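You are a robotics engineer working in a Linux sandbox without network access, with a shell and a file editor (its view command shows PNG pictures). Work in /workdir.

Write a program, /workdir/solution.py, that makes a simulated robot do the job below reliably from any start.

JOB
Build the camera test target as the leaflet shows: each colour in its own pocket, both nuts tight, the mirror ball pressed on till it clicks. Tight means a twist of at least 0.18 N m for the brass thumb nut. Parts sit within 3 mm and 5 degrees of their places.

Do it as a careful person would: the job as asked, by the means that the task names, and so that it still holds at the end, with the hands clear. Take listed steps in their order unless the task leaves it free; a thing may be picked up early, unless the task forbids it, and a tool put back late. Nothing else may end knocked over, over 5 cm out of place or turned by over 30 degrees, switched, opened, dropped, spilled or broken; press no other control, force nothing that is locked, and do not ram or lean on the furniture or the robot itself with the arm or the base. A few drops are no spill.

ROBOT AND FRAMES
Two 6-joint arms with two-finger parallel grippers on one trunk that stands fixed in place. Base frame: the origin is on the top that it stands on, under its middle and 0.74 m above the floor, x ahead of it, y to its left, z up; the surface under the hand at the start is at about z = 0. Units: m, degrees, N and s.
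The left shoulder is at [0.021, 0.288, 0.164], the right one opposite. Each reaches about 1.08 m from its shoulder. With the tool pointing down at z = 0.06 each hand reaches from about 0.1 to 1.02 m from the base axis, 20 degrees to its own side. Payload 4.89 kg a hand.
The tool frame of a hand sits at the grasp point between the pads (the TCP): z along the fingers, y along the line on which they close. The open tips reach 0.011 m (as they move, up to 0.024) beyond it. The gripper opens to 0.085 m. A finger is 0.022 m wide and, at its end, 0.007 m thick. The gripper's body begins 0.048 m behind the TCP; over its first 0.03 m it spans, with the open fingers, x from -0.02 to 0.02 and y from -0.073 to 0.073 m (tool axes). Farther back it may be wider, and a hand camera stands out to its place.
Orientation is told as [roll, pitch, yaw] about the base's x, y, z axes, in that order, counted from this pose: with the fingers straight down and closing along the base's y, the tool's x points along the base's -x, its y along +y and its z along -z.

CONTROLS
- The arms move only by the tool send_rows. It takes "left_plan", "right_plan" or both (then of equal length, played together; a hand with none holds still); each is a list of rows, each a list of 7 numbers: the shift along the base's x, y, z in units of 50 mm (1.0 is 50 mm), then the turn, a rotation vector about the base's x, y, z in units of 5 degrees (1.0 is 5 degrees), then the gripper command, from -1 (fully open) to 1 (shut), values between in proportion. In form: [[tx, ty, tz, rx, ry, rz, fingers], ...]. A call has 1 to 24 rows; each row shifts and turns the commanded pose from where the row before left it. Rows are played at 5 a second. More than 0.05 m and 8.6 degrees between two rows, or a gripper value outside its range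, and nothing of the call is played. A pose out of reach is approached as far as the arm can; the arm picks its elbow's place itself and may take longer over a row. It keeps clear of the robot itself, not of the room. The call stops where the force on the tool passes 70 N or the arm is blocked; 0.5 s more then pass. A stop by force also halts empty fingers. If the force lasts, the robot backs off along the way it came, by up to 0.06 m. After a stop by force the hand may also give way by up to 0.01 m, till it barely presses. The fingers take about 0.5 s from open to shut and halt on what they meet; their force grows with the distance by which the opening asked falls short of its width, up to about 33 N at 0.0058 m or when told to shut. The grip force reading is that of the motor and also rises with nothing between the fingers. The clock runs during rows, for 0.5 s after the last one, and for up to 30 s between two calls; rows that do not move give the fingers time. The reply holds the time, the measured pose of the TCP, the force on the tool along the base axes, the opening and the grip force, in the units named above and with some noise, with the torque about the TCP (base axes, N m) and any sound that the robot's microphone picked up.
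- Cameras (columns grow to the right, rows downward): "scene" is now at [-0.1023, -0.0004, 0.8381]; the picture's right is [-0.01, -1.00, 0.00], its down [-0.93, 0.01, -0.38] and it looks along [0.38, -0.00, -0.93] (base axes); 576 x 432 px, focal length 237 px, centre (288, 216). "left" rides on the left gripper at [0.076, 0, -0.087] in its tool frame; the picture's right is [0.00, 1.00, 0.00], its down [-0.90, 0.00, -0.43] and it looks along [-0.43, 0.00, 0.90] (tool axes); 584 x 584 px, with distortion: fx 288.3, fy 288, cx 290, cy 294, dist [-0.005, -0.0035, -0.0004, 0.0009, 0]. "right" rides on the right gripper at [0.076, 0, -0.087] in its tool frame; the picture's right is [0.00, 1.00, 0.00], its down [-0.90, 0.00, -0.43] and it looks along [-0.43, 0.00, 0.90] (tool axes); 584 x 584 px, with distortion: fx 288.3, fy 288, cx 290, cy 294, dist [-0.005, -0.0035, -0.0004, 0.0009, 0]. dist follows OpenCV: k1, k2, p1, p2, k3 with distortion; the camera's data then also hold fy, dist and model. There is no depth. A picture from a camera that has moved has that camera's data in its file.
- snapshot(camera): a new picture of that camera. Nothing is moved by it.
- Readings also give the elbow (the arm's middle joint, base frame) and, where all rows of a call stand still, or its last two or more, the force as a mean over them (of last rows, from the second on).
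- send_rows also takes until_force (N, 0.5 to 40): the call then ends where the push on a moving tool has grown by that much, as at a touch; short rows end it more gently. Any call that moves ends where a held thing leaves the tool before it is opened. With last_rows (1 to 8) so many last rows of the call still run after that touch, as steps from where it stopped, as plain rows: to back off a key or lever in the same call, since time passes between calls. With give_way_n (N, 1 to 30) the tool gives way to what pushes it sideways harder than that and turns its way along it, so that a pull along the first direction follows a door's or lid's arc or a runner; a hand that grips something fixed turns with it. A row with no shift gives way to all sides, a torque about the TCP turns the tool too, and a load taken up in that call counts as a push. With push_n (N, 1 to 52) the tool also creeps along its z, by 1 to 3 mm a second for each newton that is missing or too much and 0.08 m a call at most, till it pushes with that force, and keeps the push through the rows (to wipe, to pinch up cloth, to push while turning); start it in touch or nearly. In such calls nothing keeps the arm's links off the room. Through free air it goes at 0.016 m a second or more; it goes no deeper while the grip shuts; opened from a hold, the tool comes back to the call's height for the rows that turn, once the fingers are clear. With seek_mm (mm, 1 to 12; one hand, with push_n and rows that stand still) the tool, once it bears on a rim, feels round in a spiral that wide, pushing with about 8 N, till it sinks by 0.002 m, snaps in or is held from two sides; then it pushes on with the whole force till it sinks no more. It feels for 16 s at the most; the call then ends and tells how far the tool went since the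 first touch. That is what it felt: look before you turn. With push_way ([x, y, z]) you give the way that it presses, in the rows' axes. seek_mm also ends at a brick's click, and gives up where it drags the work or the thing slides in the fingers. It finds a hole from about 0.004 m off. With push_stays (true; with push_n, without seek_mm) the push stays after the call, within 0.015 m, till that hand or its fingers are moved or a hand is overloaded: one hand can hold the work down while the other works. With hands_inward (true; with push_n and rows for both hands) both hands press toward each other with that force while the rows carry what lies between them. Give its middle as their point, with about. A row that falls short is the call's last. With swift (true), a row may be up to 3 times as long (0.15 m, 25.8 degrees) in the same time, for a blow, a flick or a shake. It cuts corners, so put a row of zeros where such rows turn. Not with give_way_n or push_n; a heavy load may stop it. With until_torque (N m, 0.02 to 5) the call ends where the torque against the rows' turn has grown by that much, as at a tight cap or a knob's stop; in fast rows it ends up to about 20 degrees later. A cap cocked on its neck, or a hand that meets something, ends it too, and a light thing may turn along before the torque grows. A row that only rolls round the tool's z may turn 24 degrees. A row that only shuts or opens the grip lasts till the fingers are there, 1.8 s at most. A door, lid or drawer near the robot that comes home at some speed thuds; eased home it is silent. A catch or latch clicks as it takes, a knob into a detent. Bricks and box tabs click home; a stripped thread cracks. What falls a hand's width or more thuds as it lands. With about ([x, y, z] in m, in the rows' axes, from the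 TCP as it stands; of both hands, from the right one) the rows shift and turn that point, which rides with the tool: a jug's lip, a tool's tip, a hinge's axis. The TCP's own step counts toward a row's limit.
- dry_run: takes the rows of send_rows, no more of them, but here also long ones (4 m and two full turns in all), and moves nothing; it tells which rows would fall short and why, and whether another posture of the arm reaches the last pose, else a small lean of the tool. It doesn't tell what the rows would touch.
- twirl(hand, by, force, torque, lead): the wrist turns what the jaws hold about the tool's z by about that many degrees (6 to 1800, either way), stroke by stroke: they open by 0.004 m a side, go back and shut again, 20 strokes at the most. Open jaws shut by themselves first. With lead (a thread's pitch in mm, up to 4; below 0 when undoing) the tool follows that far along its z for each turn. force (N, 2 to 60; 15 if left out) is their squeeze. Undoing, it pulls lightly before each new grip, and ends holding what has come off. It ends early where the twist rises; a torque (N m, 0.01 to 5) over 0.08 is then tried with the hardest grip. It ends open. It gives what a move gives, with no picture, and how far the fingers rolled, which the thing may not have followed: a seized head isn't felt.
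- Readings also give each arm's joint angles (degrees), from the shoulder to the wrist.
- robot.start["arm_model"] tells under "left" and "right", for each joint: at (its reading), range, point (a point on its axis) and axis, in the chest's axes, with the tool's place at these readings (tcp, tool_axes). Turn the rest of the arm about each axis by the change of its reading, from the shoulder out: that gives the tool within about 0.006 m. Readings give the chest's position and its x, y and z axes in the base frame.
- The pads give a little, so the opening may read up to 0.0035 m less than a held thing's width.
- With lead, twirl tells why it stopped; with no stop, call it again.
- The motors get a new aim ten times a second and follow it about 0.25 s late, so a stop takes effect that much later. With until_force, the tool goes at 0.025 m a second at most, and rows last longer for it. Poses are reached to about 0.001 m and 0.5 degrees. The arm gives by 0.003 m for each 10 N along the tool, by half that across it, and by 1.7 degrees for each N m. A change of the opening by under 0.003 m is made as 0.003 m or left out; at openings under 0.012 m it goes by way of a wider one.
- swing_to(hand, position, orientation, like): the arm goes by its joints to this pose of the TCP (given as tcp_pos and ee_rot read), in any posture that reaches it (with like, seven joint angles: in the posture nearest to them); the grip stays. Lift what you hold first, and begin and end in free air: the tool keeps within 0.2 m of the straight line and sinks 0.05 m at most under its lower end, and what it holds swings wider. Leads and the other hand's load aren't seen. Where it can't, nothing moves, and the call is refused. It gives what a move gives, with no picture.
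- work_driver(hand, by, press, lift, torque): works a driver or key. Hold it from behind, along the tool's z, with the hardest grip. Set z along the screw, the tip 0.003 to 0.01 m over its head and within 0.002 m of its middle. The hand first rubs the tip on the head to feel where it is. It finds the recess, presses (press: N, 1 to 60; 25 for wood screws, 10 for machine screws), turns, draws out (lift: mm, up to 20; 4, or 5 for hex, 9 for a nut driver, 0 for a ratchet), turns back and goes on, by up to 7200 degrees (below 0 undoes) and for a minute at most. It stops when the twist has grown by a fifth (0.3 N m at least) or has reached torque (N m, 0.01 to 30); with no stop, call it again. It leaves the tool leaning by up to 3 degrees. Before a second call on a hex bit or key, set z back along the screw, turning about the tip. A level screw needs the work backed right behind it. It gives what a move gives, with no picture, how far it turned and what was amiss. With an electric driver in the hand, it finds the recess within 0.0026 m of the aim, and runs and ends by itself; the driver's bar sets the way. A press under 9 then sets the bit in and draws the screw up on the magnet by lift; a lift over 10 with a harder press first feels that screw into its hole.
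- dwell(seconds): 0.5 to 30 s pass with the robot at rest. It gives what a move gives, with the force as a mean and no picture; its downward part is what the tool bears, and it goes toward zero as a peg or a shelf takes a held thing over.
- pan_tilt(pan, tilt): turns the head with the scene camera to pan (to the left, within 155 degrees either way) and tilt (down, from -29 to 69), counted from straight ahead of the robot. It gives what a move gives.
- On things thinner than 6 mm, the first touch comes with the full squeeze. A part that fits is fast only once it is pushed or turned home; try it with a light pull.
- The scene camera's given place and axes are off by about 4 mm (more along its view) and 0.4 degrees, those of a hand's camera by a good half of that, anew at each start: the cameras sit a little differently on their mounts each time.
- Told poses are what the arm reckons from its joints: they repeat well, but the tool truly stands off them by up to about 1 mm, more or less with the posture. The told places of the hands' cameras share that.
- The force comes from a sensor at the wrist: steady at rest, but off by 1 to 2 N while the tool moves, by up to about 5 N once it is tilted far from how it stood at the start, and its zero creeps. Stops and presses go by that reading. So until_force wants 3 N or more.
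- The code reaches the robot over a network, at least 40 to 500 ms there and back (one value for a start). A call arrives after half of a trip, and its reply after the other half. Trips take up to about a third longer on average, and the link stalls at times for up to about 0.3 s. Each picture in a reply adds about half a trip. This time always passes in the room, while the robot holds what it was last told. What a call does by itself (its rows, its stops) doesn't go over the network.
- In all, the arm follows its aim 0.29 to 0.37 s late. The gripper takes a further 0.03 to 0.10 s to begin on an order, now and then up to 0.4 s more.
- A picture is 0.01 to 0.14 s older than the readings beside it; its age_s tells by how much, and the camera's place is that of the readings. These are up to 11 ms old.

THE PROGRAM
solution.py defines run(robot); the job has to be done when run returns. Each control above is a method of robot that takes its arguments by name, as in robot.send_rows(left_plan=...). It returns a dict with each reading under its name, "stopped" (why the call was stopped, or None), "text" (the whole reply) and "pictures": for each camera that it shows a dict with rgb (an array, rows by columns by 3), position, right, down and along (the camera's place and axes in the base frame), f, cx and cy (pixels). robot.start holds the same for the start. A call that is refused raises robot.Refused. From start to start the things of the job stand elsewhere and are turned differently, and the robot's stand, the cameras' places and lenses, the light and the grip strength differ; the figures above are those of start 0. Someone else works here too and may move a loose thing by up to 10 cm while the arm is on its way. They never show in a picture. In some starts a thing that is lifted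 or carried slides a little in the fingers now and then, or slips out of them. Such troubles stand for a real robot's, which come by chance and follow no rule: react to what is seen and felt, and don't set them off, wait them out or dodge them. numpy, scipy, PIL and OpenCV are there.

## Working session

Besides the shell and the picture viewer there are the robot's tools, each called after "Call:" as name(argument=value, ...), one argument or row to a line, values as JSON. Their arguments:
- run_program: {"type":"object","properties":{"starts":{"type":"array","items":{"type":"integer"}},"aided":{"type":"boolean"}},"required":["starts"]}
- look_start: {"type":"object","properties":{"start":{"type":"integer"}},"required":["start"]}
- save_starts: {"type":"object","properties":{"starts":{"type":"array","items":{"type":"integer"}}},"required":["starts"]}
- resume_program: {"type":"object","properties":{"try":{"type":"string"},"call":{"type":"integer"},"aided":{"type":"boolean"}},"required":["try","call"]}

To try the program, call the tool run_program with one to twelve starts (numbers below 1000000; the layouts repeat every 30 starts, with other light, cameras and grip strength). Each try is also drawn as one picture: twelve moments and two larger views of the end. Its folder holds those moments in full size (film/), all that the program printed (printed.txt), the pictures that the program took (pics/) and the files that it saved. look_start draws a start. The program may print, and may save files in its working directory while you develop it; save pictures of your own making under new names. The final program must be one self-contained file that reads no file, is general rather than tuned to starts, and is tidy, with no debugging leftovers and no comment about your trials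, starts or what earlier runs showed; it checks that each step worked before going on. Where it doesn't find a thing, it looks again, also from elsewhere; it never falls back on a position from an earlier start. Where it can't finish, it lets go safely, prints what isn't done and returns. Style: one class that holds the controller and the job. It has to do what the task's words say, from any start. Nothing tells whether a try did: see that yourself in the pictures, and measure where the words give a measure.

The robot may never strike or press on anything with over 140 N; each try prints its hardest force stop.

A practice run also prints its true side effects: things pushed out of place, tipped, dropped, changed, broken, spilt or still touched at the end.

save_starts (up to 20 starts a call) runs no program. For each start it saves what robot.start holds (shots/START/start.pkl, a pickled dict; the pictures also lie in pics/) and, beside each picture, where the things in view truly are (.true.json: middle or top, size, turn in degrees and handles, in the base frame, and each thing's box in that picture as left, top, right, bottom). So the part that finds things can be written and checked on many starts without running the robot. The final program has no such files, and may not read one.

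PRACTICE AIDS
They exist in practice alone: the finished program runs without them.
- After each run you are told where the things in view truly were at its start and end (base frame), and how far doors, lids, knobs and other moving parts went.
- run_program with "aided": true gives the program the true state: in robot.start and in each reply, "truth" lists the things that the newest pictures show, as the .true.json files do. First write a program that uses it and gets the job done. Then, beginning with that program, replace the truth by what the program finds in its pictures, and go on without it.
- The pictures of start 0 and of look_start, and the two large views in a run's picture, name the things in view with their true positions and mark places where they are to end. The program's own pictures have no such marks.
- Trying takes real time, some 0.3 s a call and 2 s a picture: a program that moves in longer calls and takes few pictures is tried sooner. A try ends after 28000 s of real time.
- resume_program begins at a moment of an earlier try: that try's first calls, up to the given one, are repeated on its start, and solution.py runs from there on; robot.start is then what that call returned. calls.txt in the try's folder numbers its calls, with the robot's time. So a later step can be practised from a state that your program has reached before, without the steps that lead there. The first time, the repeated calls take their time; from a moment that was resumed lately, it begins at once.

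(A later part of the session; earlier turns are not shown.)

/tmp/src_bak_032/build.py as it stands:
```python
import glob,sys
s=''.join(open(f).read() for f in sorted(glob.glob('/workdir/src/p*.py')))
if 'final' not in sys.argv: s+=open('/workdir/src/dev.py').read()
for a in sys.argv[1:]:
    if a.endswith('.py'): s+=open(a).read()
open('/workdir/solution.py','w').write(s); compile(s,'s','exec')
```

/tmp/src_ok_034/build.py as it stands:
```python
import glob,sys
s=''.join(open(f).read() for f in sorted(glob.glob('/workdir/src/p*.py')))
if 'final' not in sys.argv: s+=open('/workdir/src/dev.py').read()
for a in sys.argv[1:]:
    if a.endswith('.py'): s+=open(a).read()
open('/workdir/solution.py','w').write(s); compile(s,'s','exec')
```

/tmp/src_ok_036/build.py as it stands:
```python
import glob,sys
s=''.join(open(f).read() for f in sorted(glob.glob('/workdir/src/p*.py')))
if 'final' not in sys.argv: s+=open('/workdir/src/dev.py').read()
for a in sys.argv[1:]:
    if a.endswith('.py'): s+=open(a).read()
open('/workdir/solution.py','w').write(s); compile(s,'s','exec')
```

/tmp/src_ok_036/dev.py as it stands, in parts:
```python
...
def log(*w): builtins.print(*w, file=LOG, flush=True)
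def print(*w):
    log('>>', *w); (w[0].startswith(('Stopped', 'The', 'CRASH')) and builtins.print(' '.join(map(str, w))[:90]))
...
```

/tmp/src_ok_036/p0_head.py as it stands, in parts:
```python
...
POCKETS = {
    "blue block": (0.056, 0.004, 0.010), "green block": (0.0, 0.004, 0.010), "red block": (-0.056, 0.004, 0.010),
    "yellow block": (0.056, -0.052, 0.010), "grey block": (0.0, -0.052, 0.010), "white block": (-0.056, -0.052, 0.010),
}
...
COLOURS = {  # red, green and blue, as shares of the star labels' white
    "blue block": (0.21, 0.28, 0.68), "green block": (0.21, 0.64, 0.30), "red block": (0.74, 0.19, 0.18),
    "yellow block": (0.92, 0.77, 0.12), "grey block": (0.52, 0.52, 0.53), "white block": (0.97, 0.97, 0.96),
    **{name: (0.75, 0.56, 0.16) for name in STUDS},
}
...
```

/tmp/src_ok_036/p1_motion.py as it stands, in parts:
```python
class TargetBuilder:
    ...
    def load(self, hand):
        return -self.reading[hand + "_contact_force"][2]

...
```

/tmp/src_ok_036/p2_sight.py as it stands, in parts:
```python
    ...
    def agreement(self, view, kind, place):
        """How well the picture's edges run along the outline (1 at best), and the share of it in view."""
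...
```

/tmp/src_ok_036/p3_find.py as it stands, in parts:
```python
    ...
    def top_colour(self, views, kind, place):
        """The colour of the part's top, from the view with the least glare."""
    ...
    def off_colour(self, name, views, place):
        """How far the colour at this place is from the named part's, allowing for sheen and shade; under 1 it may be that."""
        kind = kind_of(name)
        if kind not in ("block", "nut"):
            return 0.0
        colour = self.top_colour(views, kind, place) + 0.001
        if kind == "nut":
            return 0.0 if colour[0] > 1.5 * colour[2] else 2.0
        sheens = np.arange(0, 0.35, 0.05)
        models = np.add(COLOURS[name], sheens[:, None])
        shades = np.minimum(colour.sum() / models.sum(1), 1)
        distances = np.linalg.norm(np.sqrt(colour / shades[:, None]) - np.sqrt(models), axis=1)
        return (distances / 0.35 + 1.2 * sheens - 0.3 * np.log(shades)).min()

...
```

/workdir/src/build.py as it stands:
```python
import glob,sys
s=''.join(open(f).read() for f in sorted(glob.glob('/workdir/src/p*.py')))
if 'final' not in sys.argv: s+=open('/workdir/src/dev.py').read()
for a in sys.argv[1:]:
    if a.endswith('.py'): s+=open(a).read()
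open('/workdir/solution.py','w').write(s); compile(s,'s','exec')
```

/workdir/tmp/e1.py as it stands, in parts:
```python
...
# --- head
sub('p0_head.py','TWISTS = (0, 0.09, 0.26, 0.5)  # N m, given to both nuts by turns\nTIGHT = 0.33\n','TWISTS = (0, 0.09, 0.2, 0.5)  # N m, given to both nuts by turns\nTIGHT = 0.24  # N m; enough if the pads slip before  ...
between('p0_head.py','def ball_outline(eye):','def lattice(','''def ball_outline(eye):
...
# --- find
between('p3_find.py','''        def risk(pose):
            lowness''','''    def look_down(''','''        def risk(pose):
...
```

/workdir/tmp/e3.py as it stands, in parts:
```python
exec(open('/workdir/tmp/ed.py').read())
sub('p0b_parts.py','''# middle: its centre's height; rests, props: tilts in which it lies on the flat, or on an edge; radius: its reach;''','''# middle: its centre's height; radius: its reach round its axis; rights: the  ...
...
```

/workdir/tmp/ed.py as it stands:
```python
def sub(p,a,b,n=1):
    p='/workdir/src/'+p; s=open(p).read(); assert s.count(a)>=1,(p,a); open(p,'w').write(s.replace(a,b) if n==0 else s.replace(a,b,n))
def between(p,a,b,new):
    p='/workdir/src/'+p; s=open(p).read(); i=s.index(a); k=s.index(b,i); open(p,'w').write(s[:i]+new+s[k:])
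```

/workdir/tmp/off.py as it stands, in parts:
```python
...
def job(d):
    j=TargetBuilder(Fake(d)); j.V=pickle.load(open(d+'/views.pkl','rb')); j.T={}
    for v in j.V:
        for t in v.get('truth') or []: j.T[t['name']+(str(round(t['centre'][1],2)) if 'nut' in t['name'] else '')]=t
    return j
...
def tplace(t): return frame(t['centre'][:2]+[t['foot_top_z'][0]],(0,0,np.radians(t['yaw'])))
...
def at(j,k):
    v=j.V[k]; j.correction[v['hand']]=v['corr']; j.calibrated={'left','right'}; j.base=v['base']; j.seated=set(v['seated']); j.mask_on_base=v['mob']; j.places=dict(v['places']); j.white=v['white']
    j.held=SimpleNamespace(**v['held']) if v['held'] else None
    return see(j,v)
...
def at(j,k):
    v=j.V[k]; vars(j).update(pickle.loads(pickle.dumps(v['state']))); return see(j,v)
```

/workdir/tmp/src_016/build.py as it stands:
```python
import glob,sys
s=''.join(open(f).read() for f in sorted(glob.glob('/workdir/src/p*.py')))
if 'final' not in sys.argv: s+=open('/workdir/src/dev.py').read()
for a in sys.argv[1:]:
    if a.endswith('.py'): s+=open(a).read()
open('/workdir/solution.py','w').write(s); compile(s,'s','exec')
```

```bash
cd /workdir && cat > tmp/t5.py <<'EOF'
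exec(open('/workdir/tmp/off.py').read())
rows=[]
for d in sorted(glob.glob('runs/03[3456]_*')):
    j=job(d)
    for k,v in enumerate(j.V):
        if v['hand']!='right' or 'right' not in v['white'] or v['held'] or not v['truth']: continue
        w=None
        for t in v['truth']:
            if t['name'] in POCKETS and t['tilt']<3 and (t['name'] in v['seated'] or k%2 or v['pose'][2]>.25) :
                if t['name'] in v['seated'] and k%5: continue
                w=w or at(j,k); p=tplace(t)
                if j.agreement(w,'block',p)[1]<.8: continue
                c=j.top_colour([w],'block',p)
                if c.sum()>0: rows.append((d,k,t['name'],c,j.white['right'],[j.off_colour(n,[w],p) for n in POCKETS],v['pose'][2]>.25))
pickle.dump(rows,open('tmp/col.pkl','wb'))
EOF
python3 tmp/t5.py; python3 - <<'EOF'
import pickle,numpy as np
np.set_printoptions(precision=2,suppress=True,linewidth=160)
R=pickle.load(open('/workdir/tmp/col.pkl','rb'))
names=["blue block","green block","red block","yellow block","grey block","white block"]
for i,n in enumerate(names):
    r=[x for x in R if x[2]==n]; C=np.array([x[3] for x in r]); O=np.array([x[5] for x in r])
    print(n,len(r),'median',np.median(C,0),'own pct',np.percentile(O[:,i],[50,90,99]),'others p1',np.percentile(O,1,axis=0))
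for d in sorted({x[0] for x in R}):
    r=[x for x in R if x[0]==d and x[2]=='yellow block']; C=np.array([x[3] for x in r]); print(d[5:],r[0][4].round(),np.median(C,0),np.percentile([x[5][3] for x in r],[50,90]))
EOF
```

```text
blue block 196 median [0.24 0.33 0.77] own pct [0.25 0.69 1.61] others p1 [0.04 0.96 1.4  1.86 0.58 0.55]
green block 193 median [0.23 0.63 0.31] own pct [0.16 0.36 0.75] others p1 [1.01 0.02 1.38 1.35 0.52 0.62]
red block 200 median [0.86 0.24 0.22] own pct [0.27 0.7  1.82] others p1 [1.28 1.25 0.06 1.06 0.66 0.64]
yellow block 233 median [1.21 1.03 0.19] own pct [0.5  1.15 1.48] others p1 [1.74 1.26 0.99 0.04 0.97 0.62]
grey block 232 median [0.6  0.6  0.61] own pct [0.14 0.58 1.03] others p1 [0.79 0.73 1.01 1.33 0.01 0.06]
white block 260 median [1.22 1.23 1.23] own pct [0.34 1.23 1.69] others p1 [0.9  0.79 1.01 1.3  0.09 0.01]
033_start19 [100.  99.  94.] [1.33 1.11 0.21] [0.64 1.09]
033_start21 [136. 130. 120.] [1.14 0.97 0.2 ] [0.36 0.53]
034_start12 [107. 106. 100.] [1.25 1.03 0.19] [0.56 1.04]
034_start17 [128. 113.  97.] [1.32 1.12 0.21] [0.64 0.89]
034_start18 [127. 123. 116.] [1.16 0.98 0.14] [0.46 0.79]
034_start20 [86. 81. 76.] [1.62 1.38 0.25] [1.12 1.28]
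035_start82 [127. 112. 100.] [1.21 1.02 0.2 ] [0.46 0.78]
035_start83 [140. 141. 134.] [0.99 0.83 0.19] [0.21 0.53]
035_start84 [119. 118. 114.] [1.09 0.91 0.13] [0.31 0.59]
035_start85 [108. 112. 108.] [1.08 0.91 0.12] [0.27 0.82]
035_start86 [99. 96. 87.] [1.54 1.32 0.27] [0.95 1.32]
035_start87 [129. 131. 127.] [1.21 1.06 0.18] [0.55 0.66]
035_start88 [127. 125. 119.] [1.13 0.95 0.17] [0.32 0.6 ]
035_start89 [146. 145. 138.] [1.15 0.97 0.19] [0.4  0.62]
036_start90 [78. 78. 70.] [1.63 1.37 0.21] [1.1  1.29]
036_start91 [131. 129. 122.] [1.2  1.01 0.25] [0.5  0.73]
036_start92 [153. 153. 147.] [1.04 0.89 0.16] [0.28 0.39]
036_start93 [163. 159. 152.] [1.04 0.88 0.15] [0.24 0.48]
036_start94 [156. 159. 156.] [0.93 0.78 0.19] [0.22 0.29]
036_start95 [112. 106.  98.] [1.36 1.18 0.2 ] [0.67 1.05]
036_start96 [149. 151. 154.] [1.08 0.93 0.21] [0.35 0.57]
036_start97 [102.  96.  87.] [1.5  1.26 0.17] [1.06 1.19]
```

```bash
cd /workdir && cat > tmp/e4.py <<'EOF'
exec(open('/workdir/tmp/ed.py').read())
between('p0_head.py','    "blue block": (0.21, 0.28','    **{name: (0.75','''    "blue block": (0.23, 0.31, 0.76), "green block": (0.21, 0.64, 0.30), "red block": (0.84, 0.22, 0.20),
    "yellow block": (1.15, 0.97, 0.15), "grey block": (0.58, 0.58, 0.59), "white block": (1.16, 1.16, 1.16),
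''')
sub('p3_find.py','shades = np.minimum(colour.sum() / models.sum(1), 1)','shades = colour.sum() / models.sum(1)')
sub('p3_find.py','- 0.3 * np.log(shades)).min()','+ 0.4 * np.log(shades) ** 2).min()')
EOF
python3 tmp/e4.py; python3 tmp/t5.py; python3 - <<'EOF'
import pickle,numpy as np
np.set_printoptions(precision=2,suppress=True,linewidth=160)
R=pickle.load(open('/workdir/tmp/col.pkl','rb'))
names=["blue block","green block","red block","yellow block","grey block","white block"]
for i,n in enumerate(names):
    r=[x for x in R if x[2]==n]; C=np.array([x[3] for x in r]); O=np.array([x[5] for x in r])
    print(n,len(r),'own pct',np.percentile(O[:,i],[50,90,99,100]),'others p1',np.percentile(O,1,axis=0))
print('survey grey/white ratio')
for d in sorted({x[0] for x in R}):
    g=[x[3].sum()/3 for x in R if x[0]==d and x[2]=='grey block' and x[6]][:2]; w=[x[3].sum()/3 for x in R if x[0]==d and x[2]=='white block' and x[6]][:2]
    print(d[9:],np.round(g,2),np.round(w,2),end=' | ')
EOF
```

```text
blue block 196 own pct [0.14 0.36 0.64 0.95] others p1 [0.02 0.92 1.44 1.95 0.45 0.53]
green block 193 own pct [0.09 0.2  0.44 0.67] others p1 [0.98 0.01 1.36 1.53 0.38 0.7 ]
red block 200 own pct [0.16 0.45 0.85 0.92] others p1 [1.27 1.19 0.02 1.2  0.53 0.62]
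yellow block 233 own pct [0.14 0.44 1.04 1.2 ] others p1 [1.45 1.04 0.87 0.01 0.56 0.56]
grey block 232 own pct [0.03 0.13 0.26 0.5 ] others p1 [0.82 0.72 1.08 1.52 0.   0.06]
white block 260 own pct [0.03 0.11 0.33 0.36] others p1 [0.91 0.75 1.06 1.46 0.07 0.  ]
survey grey/white ratio
start19 [0.89 0.69] [1.6  1.27] | start21 [0.68 0.97] [1.23 1.12] | start12 [0.95 0.63] [1.57 1.26] | start17 [0.73 0.9 ] [1.4  1.38] | start18 [0.78 0.51] [1.41 1.16] | start20 [1.12 0.78] [1.94 1.57] | start82 [0.73 0.71] [1.38 1.2 ] | start83 [0.62 0.45] [0.99 0.98] | start84 [0.67 0.53] [1.24 1.04] | start85 [0.78 0.54] [1.25 1.13] | start86 [0.97 0.74] [1.72 1.38] | start87 [0.71 0.98] [1.32 1.19] | start88 [0.69 0.7 ] [1.26 1.17] | start89 [0.7 0.8] [1.28 1.24] | start90 [1.08 0.83] [1.92 1.51] | start91 [0.74 0.87] [1.38 1.24] | start92 [0.56 0.92] [1.04 0.99] | start93 [0.55 0.71] [1.04 1.  ] | start94 [0.58 0.96] [1.11 1.02] | start95 [0.9  0.45] [1.41 0.97] | start96 [0.57 0.88] [1.06 1.11] | start97 [1.09 0.71] [1.88 1.39] | 
```

```bash
cd /workdir && sed -i "s/j.todo = .*/j.todo = {'green block': 1, 'white block': 1, 'mask': 1, 'first nut': 1, 'second nut': 1, 'ball': 2}/" tmp/x_drop.py && python3 src/build.py tmp/x_drop.py
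```

```text
(no output)
```

Call:
run_program(
  starts=[98,99,100,101],
  aided=true,
)

```text
start 98: the program ran to its end; ended at 1430 s after 863 calls; force stops 0; side effects: none; picture: runs/037_start98/film.png
truly, at the start (base frame, m): target base middle [0.252, -0.025, 0.02], turned 172.0 degrees; red block middle [0.26, -0.3, 0.013], turned -96.0 degrees; green block middle [0.333, -0.383, 0.013], turned -96.0 degrees; blue block middle [0.268, -0.224, 0.013], turned -96.0 degrees; white block middle [0.34, -0.308, 0.013], turned -96.0 degrees; grey block middle [0.253, -0.375, 0.013], turned -96.0 degrees; yellow block middle [0.347, -0.232, 0.013], turned -96.0 degrees; window mask middle [0.348, 0.265, 0.025], turned -90.0 degrees; brass thumb nut middle [0.246, 0.34, 0.012], turned -90.0 degrees; brass thumb nut middle [0.246, 0.27, 0.012], turned -90.0 degrees; mirror ball middle [0.242, 0.195, 0.035], turned -90.0 degrees; target leaflet middle [0.59, -0.042, 0.133], turned -87.0 degrees; yellow t-shirt middle [0.568, -0.42, 0.036], its own corners (two of the hem, then the upper outer ends) [[0.489, -0.425, 0.005], [0.561, -0.417, 0.005], [0.617, -0.519, 0.005], [0.513, -0.344, 0.005]], the middle of its top edge [0.652, -0.443, 0.009], 20% lying open; blue washing tub middle [0.565, -0.43, 0.043], turned -90.0 degrees; block tray middle [0.3, -0.304, 0.006], turned -96.0 degrees; mask tray middle [0.31, 0.265, 0.008], turned -90.0 degrees
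truly, at the end (base frame, m): target base middle [0.252, -0.025, 0.02], turned 172.0 degrees; red block middle [0.307, -0.037, 0.019], turned -99.0 degrees; green block middle [0.251, -0.028, 0.019], turned -98.0 degrees; blue block middle [0.196, -0.021, 0.019], turned -98.0 degrees; white block middle [0.315, 0.019, 0.019], turned -99.0 degrees; grey block middle [0.26, 0.027, 0.019], turned -98.0 degrees; yellow block middle [0.203, 0.035, 0.019], turned -98.0 degrees; window mask middle [0.255, -0.002, 0.038], turned -8.0 degrees; brass thumb nut middle [0.358, -0.016, 0.046], turned 101.0 degrees; brass thumb nut middle [0.152, 0.014, 0.046], turned 118.0 degrees; mirror ball middle [0.242, -0.09, 0.059], turned 18.0 degrees; yellow t-shirt middle [0.568, -0.42, 0.036], its own corners (two of the hem, then the upper outer ends) [[0.489, -0.425, 0.005], [0.561, -0.417, 0.005], [0.617, -0.519, 0.005], [0.513, -0.344, 0.005]], the middle of its top edge [0.652, -0.443, 0.009], 20% lying open; blue washing tub middle [0.565, -0.43, 0.043], turned -90.0 degrees; folded blue t-shirt middle [0.585, 0.436, 0.031], turned -89.0 degrees
The camera test target is built.

start 99: the program ran to its end; ended at 1272 s after 819 calls; force stops 0; side effects: none; picture: runs/037_start99/film.png
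truly, at the start (base frame, m): target base middle [0.248, 0.027, 0.02], turned 94.0 degrees; red block middle [0.266, -0.274, 0.013], turned -23.0 degrees; green block middle [0.35, -0.331, 0.013], turned -90.0 degrees; blue block middle [0.27, -0.179, 0.013], turned -90.0 degrees; white block middle [0.363, -0.229, 0.013], turned -175.0 degrees; grey block middle [0.27, -0.331, 0.013], turned -90.0 degrees; yellow block middle [0.35, -0.179, 0.013], turned -90.0 degrees; window mask middle [0.348, 0.315, 0.025], turned -90.0 degrees; brass thumb nut middle [0.246, 0.39, 0.012], turned -90.0 degrees; brass thumb nut middle [0.246, 0.32, 0.012], turned -90.0 degrees; mirror ball middle [0.242, 0.245, 0.035], turned -90.0 degrees; folded blue t-shirt middle [0.585, 0.486, 0.031], turned -89.0 degrees; target leaflet middle [0.592, 0.019, 0.133], turned -93.0 degrees; yellow t-shirt middle [0.568, -0.37, 0.036], its own corners (two of the hem, then the upper outer ends) [[0.489, -0.375, 0.005], [0.561, -0.367, 0.005], [0.617, -0.469, 0.005], [0.513, -0.294, 0.005]], the middle of its top edge [0.652, -0.393, 0.009], 20% lying open; folded red t-shirt middle [0.595, 0.49, 0.01], turned -91.0 degrees; blue washing tub middle [0.565, -0.38, 0.043], turned -90.0 degrees
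truly, at the end (base frame, m): target base middle [0.248, 0.027, 0.02], turned 94.0 degrees; red block middle [0.248, -0.029, 0.019], turned -86.0 degrees; green block middle [0.244, 0.028, 0.019], turned -86.0 degrees; blue block middle [0.24, 0.083, 0.019], turned -86.0 degrees; white block middle [0.303, -0.025, 0.019], turned -176.0 degrees; grey block middle [0.299, 0.03, 0.019], turned -86.0 degrees; yellow block middle [0.296, 0.086, 0.019], turned -176.0 degrees; window mask middle [0.272, 0.029, 0.038], turned -86.0 degrees; brass thumb nut middle [0.279, -0.075, 0.046], turned -108.0 degrees; brass thumb nut middle [0.265, 0.133, 0.046], turned -111.0 degrees; mirror ball middle [0.182, 0.023, 0.059], turned -150.0 degrees; folded blue t-shirt middle [0.585, 0.486, 0.031], turned -89.0 degrees; mask tray middle [0.31, 0.315, 0.008], turned -90.0 degrees; folded red t-shirt middle [0.595, 0.49, 0.01], turned -91.0 degrees; yellow t-shirt middle [0.568, -0.37, 0.036], its own corners (two of the hem, then the upper outer ends) [[0.489, -0.375, 0.005], [0.561, -0.367, 0.005], [0.617, -0.469, 0.005], [0.513, -0.294, 0.005]], the middle of its top edge [0.652, -0.393, 0.009], 20% lying open
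The camera test target is built.

start 100: the program ran to its end; ended at 1186 s after 788 calls; force stops 0; side effects: none; picture: runs/037_start100/film.png
truly, at the start (base frame, m): target base middle [0.264, -0.022, 0.02], turned -96.0 degrees; red block middle [0.266, -0.287, 0.013], turned 110.0 degrees; green block middle [0.359, -0.381, 0.013], turned -92.0 degrees; blue block middle [0.285, -0.226, 0.013], turned -92.0 degrees; white block middle [0.362, -0.305, 0.013], turned -92.0 degrees; grey block middle [0.279, -0.378, 0.013], turned -92.0 degrees; yellow block middle [0.365, -0.229, 0.013], turned -92.0 degrees; window mask middle [0.316, 0.262, 0.025], turned -99.0 degrees; brass thumb nut middle [0.227, 0.352, 0.012], turned -99.0 degrees; mirror ball middle [0.2, 0.21, 0.035], turned -99.0 degrees; target leaflet middle [0.607, 0.025, 0.133], turned -91.0 degrees; yellow t-shirt middle [0.568, -0.42, 0.036], its own corners (two of the hem, then the upper outer ends) [[0.489, -0.425, 0.005], [0.561, -0.417, 0.005], [0.617, -0.519, 0.005], [0.513, -0.344, 0.005]], the middle of its top edge [0.652, -0.443, 0.009], 20% lying open; blue washing tub middle [0.565, -0.43, 0.043], turned -90.0 degrees; block tray middle [0.322, -0.303, 0.006], turned -92.0 degrees; mask tray middle [0.278, 0.268, 0.008], turned -99.0 degrees
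truly, at the end (base frame, m): target base middle [0.264, -0.021, 0.02], turned -96.0 degrees; red block middle [0.275, 0.034, 0.019], turned 84.0 degrees; green block middle [0.268, -0.022, 0.019], turned -97.0 degrees; blue block middle [0.262, -0.077, 0.019], turned -97.0 degrees; white block middle [0.219, 0.04, 0.019], turned -97.0 degrees; grey block middle [0.213, -0.015, 0.019], turned -96.0 degrees; yellow block middle [0.207, -0.071, 0.019], turned -96.0 degrees; window mask middle [0.241, -0.019, 0.038], turned -96.0 degrees; brass thumb nut middle [0.229, -0.122, 0.046], turned -109.0 degrees; brass thumb nut middle [0.252, 0.085, 0.046], turned 71.0 degrees; mirror ball middle [0.33, -0.029, 0.059], turned 142.0 degrees; yellow t-shirt middle [0.568, -0.42, 0.036], its own corners (two of the hem, then the upper outer ends) [[0.489, -0.425, 0.005], [0.561, -0.417, 0.005], [0.617, -0.519, 0.005], [0.513, -0.344, 0.005]], the middle of its top edge [0.652, -0.443, 0.009], 20% lying open; blue washing tub middle [0.565, -0.43, 0.043], turned -90.0 degrees; folded blue t-shirt middle [0.585, 0.436, 0.031], turned -89.0 degrees; block tray middle [0.322, -0.303, 0.006], turned -92.0 degrees
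The camera test target is built.

start 101: the program ran to its end; ended at 1828 s after 1304 calls; force stops 0; side effects: none; picture: runs/037_start101/film.png
truly, at the start (base frame, m): target base middle [0.256, 0.031, 0.02], turned -91.0 degrees; red block middle [0.21, -0.263, 0.013], turned -89.0 degrees; green block middle [0.29, -0.338, 0.013], turned -89.0 degrees; blue block middle [0.209, -0.187, 0.013], turned -89.0 degrees; white block middle [0.266, -0.263, 0.013], turned -78.0 degrees; grey block middle [0.21, -0.339, 0.013], turned -89.0 degrees; yellow block middle [0.289, -0.186, 0.013], turned -89.0 degrees; window mask middle [0.298, 0.315, 0.025], turned -90.0 degrees; brass thumb nut middle [0.196, 0.39, 0.012], turned -90.0 degrees; brass thumb nut middle [0.196, 0.32, 0.012], turned -90.0 degrees; mirror ball middle [0.192, 0.245, 0.035], turned -90.0 degrees; target leaflet middle [0.481, 0.024, 0.133], turned -90.0 degrees; yellow t-shirt middle [0.518, -0.371, 0.036], its own corners (two of the hem, then the upper outer ends) [[0.439, -0.375, 0.005], [0.511, -0.367, 0.005], [0.567, -0.469, 0.005], [0.463, -0.294, 0.005]], the middle of its top edge [0.602, -0.394, 0.009], 20% lying open; blue washing tub middle [0.515, -0.38, 0.043], turned -90.0 degrees; folded blue t-shirt middle [0.535, 0.485, 0.031], turned -89.0 degrees; folded red t-shirt middle [0.545, 0.489, 0.01], turned -91.0 degrees
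truly, at the end (base frame, m): target base middle [0.255, 0.032, 0.02], turned -91.0 degrees; red block middle [0.26, 0.088, 0.019], turned -91.0 degrees; green block middle [0.259, 0.032, 0.019], turned -1.0 degrees; blue block middle [0.258, -0.024, 0.019], turned -91.0 degrees; white block middle [0.204, 0.089, 0.019], turned 179.0 degrees; grey block middle [0.203, 0.033, 0.019], turned -91.0 degrees; yellow block middle [0.202, -0.022, 0.019], turned -91.0 degrees; window mask middle [0.23, 0.033, 0.038], turned -91.0 degrees; brass thumb nut middle [0.233, 0.136, 0.046], turned 84.0 degrees; brass thumb nut middle [0.229, -0.072, 0.046], turned -18.0 degrees; mirror ball middle [0.294, -0.108, 0.017], turned 125.0 degrees; folded blue t-shirt middle [0.535, 0.485, 0.031], turned -89.0 degrees; folded red t-shirt middle [0.545, 0.489, 0.01], turned -91.0 degrees; yellow t-shirt middle [0.518, -0.371, 0.036], its own corners (two of the hem, then the upper outer ends) [[0.439, -0.375, 0.005], [0.511, -0.367, 0.005], [0.567, -0.469, 0.005], [0.463, -0.294, 0.005]], the middle of its top edge [0.602, -0.394, 0.009], 20% lying open; blue washing tub middle [0.515, -0.38, 0.043], turned -90.0 degrees; mask tray middle [0.259, 0.315, 0.008], turned -90.0 degrees
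Stopped: the ball isn't in its place. Not done: the mirror ball pressed on.
```

```bash
cd /workdir; cat > tmp/ev2.sh <<'EOF'
for d in "$@"; do echo == $d; grep "^>>\|DROP\|spot\|Error\|picked.*\(nut\|ball\)" $d/log.txt | sed 's/  */ /g; s/stopped in row [0-9]* ([a-z]* hand): //; s/; the comm.*//; s/the hand stopped on its way//; s/ [0-9]*s v/ v/; s/spot \[[^]]*\]/spot/; s/picked True/pick/; s/\(\.[0-9]\)[0-9]\([] ]\)/\1\2/g' | grep -v "(dropped)" | cut -c1-120 | tail -n +${S:-1} | head -${N:-24}; done
EOF
N=60 bash tmp/ev2.sh runs/037_start101;  N=34 bash tmp/ev2.sh runs/037_start98
```

```text
== runs/037_start101
 [103 v23] DROP green block [266.1 -9.7 137. ] T(259 -122 f-1 y66 t155)
 [123 v29] spot 0.2 [ 258.3 -126.1 8.5 66.3 24.1] az 91 T(259 -122 f-1 y66 t155)
>> red block: it isn't where it was
 [179 v42] spot 0.1 [ 216.3 -196.8 3.8 178.1 0.3] az 136 T(217 -197 f4 y-92 t0)
 [283 v60] DROP white block [229.9 -43.4 136.6] T(228 -118 f-1 y-89 t25)
 [303 v66] spot 0.1 [ 227.5 -122.4 6.5 91.4 24.2] az 90 T(228 -118 f-1 y-89 t25)
 [358 v76] DROP mask [250.0 112.3 151.2] T(268 203 f6 y-90 t7)
 [378 v82] spot 0.2 [267.9 202.0 19.2 89.9 6.6] az 89 T(268 203 f6 y-90 t7)
 [419 v89] pick first nut left [195.9 389.9 3.7 -2.0 0.4] pose [ 30.1 -15. ] 0.0248
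 [425 v90] DROP first nut [230.6 217.9 149.3] T(227 281 f4 y150 t180)
 [445 v96] spot 0.1 [ 227.3 280.6 20.8 -179.9 179.7] az 6 T(227 281 f4 y150 t180)
 [460 v99] pick first nut left [ 227.1 280.7 20.5 -179.9 178.9] pose [ -17.4 -165. ] 0.026
>> first nut: it has to be set upright first
 [486 v105] spot 0.1 [ 303.5 300.3 16.6 -120.4 89.4] az -121 T(300 293 f-1 y-31 t90)
 [503 v108] pick first nut left [ 303.4 300.3 16.9 -120.0 89.4] pose [-26.2 59.7] 0.024
>> first nut: it has to be set upright first
 [528 v114] spot 0.1 [296.6 289.5 4.2 -0.0 0.1] az 1 T(297 290 f4 y112 t0)
 [541 v116] pick first nut left [296.5 289.6 4.7 -0.0 0.4 ] pose [ 25. -15.1] 0.0255
 [574 v121] pick second nut left [196.0 320.3 4.6 1.5 0.4] pose [30.1 -0.1] 0.026
 [580 v122] DROP second nut [210.5 276.6 149.2] T(200 286 f4 y-91 t0)
 [600 v128] spot 0.1 [199.7 286.4 3.9 -0.0 0.3] az 180 T(200 286 f4 y-91 t0)
 [618 v130] pick second nut left [200.2 286.4 4.2 -0.0 0.2] pose [ 24.9 -105. ] 0.0267
>> ball: it isn't where it was
 [670 v141] spot 0.2 [ 264.9 -109.2 7.5 3.4 73.8] az 4 T(294 -108 f-16 y125 t77)
>> ball: the fingers met something
 [713 v150] spot 0.1 [ 264.3 -111.9 11.1 6.5 77.3] az 7 T(294 -108 f-16 y125 t77)
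>> ball: the fingers met something
 [761 v159] spot 0.1 [ 264.4 -111.8 11.0 6.5 77.1] az 7 T(294 -108 f-16 y125 t77)
>> ball: the fingers met something
 [799 v168] spot 0.1 [ 264.4 -111.9 11.1 6.6 77.1] az 7 T(294 -108 f-16 y125 t77)
>> ball: the fingers met something
 [857 v177] spot 0.1 [ 264.2 -111.8 11.0 6.8 77.4] az 7 T(294 -108 f-16 y125 t77)
>> ball: the fingers met something
 [910 v186] spot 0.1 [ 264.4 -111.8 11.1 6.5 77.0] az 7 T(294 -108 f-16 y125 t77)
>> ball: the fingers met something
 [943 v195] spot 0.1 [ 264.3 -111.9 10.9 6.6 77.3 ] az 7 T(294 -108 f-16 y125 t77)
>> ball: the fingers met something
 [986 v204] spot 0.1 [ 264.3 -111.6 11.0 6.1 76.8] az 7 T(294 -108 f-16 y125 t77)
>> ball: the fingers met something
 [1025 v213] spot 0.2 [ 264.7 -110.1 8.0 4.6 74.8] az 5 T(294 -108 f-16 y125 t77)
>> ball: the fingers met something
 [1083 v222] spot 0.1 [ 264.2 -111.9 10.9 6.5 77.3] az 7 T(294 -108 f-16 y125 t77)
>> ball: the fingers met something
 [1126 v231] spot 0.2 [ 265.6 -107.1 4.2 1.2 69.6] az 2 T(294 -108 f-16 y125 t77)
>> ball: the fingers met something
 [1179 v240] spot 0.1 [ 264.0 -111.8 11.1 6.7 77.6] az 7 T(294 -108 f-16 y125 t77)
>> ball: the fingers met something
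 [1227 v249] spot 0.1 [ 264.3 -112.0 11.1 6.8 77.2] az 8 T(294 -108 f-16 y125 t77)
>> ball: the fingers met something
 [1275 v258] spot 0.1 [ 264.3 -111.9 11. 6.5 77.0] az 7 T(294 -108 f-16 y125 t77)
>> ball: the fingers met something
>> Stopped: the ball isn't in its place. Not done: the mirror ball pressed on.
== runs/037_start98
 [103 v23] DROP green block [251.6 -28.2 135.7] T(270 -104 f17 y-98 t0)
 [123 v29] spot 0.3 [ 270.6 -103.9 16.2 171.9 0.6] az 119 T(270 -104 f17 y-98 t0)
 [254 v52] DROP white block [319.2 -22.1 134.9] T(324 -113 f17 y-97 t0)
 [274 v58] spot 0.1 [ 325.0 -112.9 15.7 -7. 0.8] az 153 T(324 -113 f17 y-97 t0)
 [329 v68] DROP mask [331.3 216.3 149.9] T(347 261 f15 y-89 t0)
 [349 v74] spot 0.2 [347.2 260.2 15.0 90.8 0.2] az -42 T(347 261 f15 y-89 t0)
 [390 v81] pick first nut left [246.3 338.9 3.8 0. 0.6 ] pose [ 25.1 -15.3] 0.0239
 [396 v82] DROP first nut [317.4 138.8 148.5] T(282 207 f-4 y-82 t47)
 [417 v88] spot 0.2 [ 284.7 212.2 9.2 -113.2 48.8 ] az -113 T(282 207 f-4 y-82 t47)
>> first nut: the fingers met something
 [451 v97] spot 0.2 [ 279.2 206.8 9.4 -120.8 56.6] az -121 T(274 200 f-4 y-83 t47)
 [469 v100] pick first nut left [ 277.5 205.1 9.3 -121.5 46.4] pose [-8.5 66.8] 0.0239
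 [503 v105] pick second nut left [237.3 259.7 4.1 -0. 0.2] pose [25. 15.3] 0.0239
 [509 v106] DROP second nut [162.2 12.8 148.7] T(180 91 f0 y-123 t0)
 [529 v112] spot 0.1 [180.1 90.7 0.2 0.0 0.0] az -173 T(180 91 f0 y-123 t0)
>> second nut: the fingers met something
 [560 v120] spot 0.1 [180.4 90.8 0.3 0.0 0.0] az -174 T(180 91 f0 y-123 t0)
 [575 v122] pick second nut left [180.5 91.0 -0.2 0.0 0.7] pose [15.1 89.9] 0.0239
>> ball: it isn't where it was
 [622 v133] spot 0.1 [233.4 184.8 4.2 0. 0.0] az -116 T(233 185 f4 y-91 t0)
 [639 v136] pick ball left [233.4 184.8 4.6 0.0 0.3] pose [-10.1 29.9] 0.0396
 [645 v137] DROP ball [234.5 105.1 166.4] T(261 166 f-8 y-127 t78)
 [665 v143] spot 0.1 [238.7 184.9 14.1 -40.0 77.3] az -39 T(261 166 f-8 y-127 t78)
 [684 v146] pick ball left [238.4 184.6 15.1 -40.4 78.4] pose [ 44.5 -39.5] 0.0392
 [690 v147] DROP ball [264.0 97.8 163.6] T(270 143 f-6 y172 t157)
 [710 v153] spot 0.2 [272.4 146.1 -19.2 0.0 0.0] az 1 T(270 143 f-6 y172 t157)
 [727 v156] pick ball left [271.9 145.8 -19.5 0.0 0.1] pose [-10.5 -15.1] 0.0377
>> ball: no way there is in reach
 [798 v165] spot 1.0 [200.1 -71.7 6.1 168.2 41.7] az 168 T(344 203 f-8 y123 t78)
 [807 v168] spot 1.1 [325.7 -93.7 -15.4 0.0 0.0] az 21 T(344 203 f-8 y123 t78)
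 [822 v173] spot 0.1 [341.2 172.1 14.5 86.0 77.1] az 85 T(344 203 f-8 y123 t78)
 [844 v176] pick ball right [341.9 173.3 13.6 86.0 78.3] pose [44.3 85. ] 0.0392
>> The camera test target is built.
```

```bash
cd /workdir && ls && wc -l src/*.py
```

```text
pics
runs
shots
solution.py
src
start0
tmp
    6 src/build.py
   78 src/dev.py
  230 src/p0_head.py
  116 src/p0b_parts.py
  164 src/p1_motion.py
  214 src/p2_sight.py
  287 src/p3_find.py
  493 src/p4_job.py
 1588 total
```

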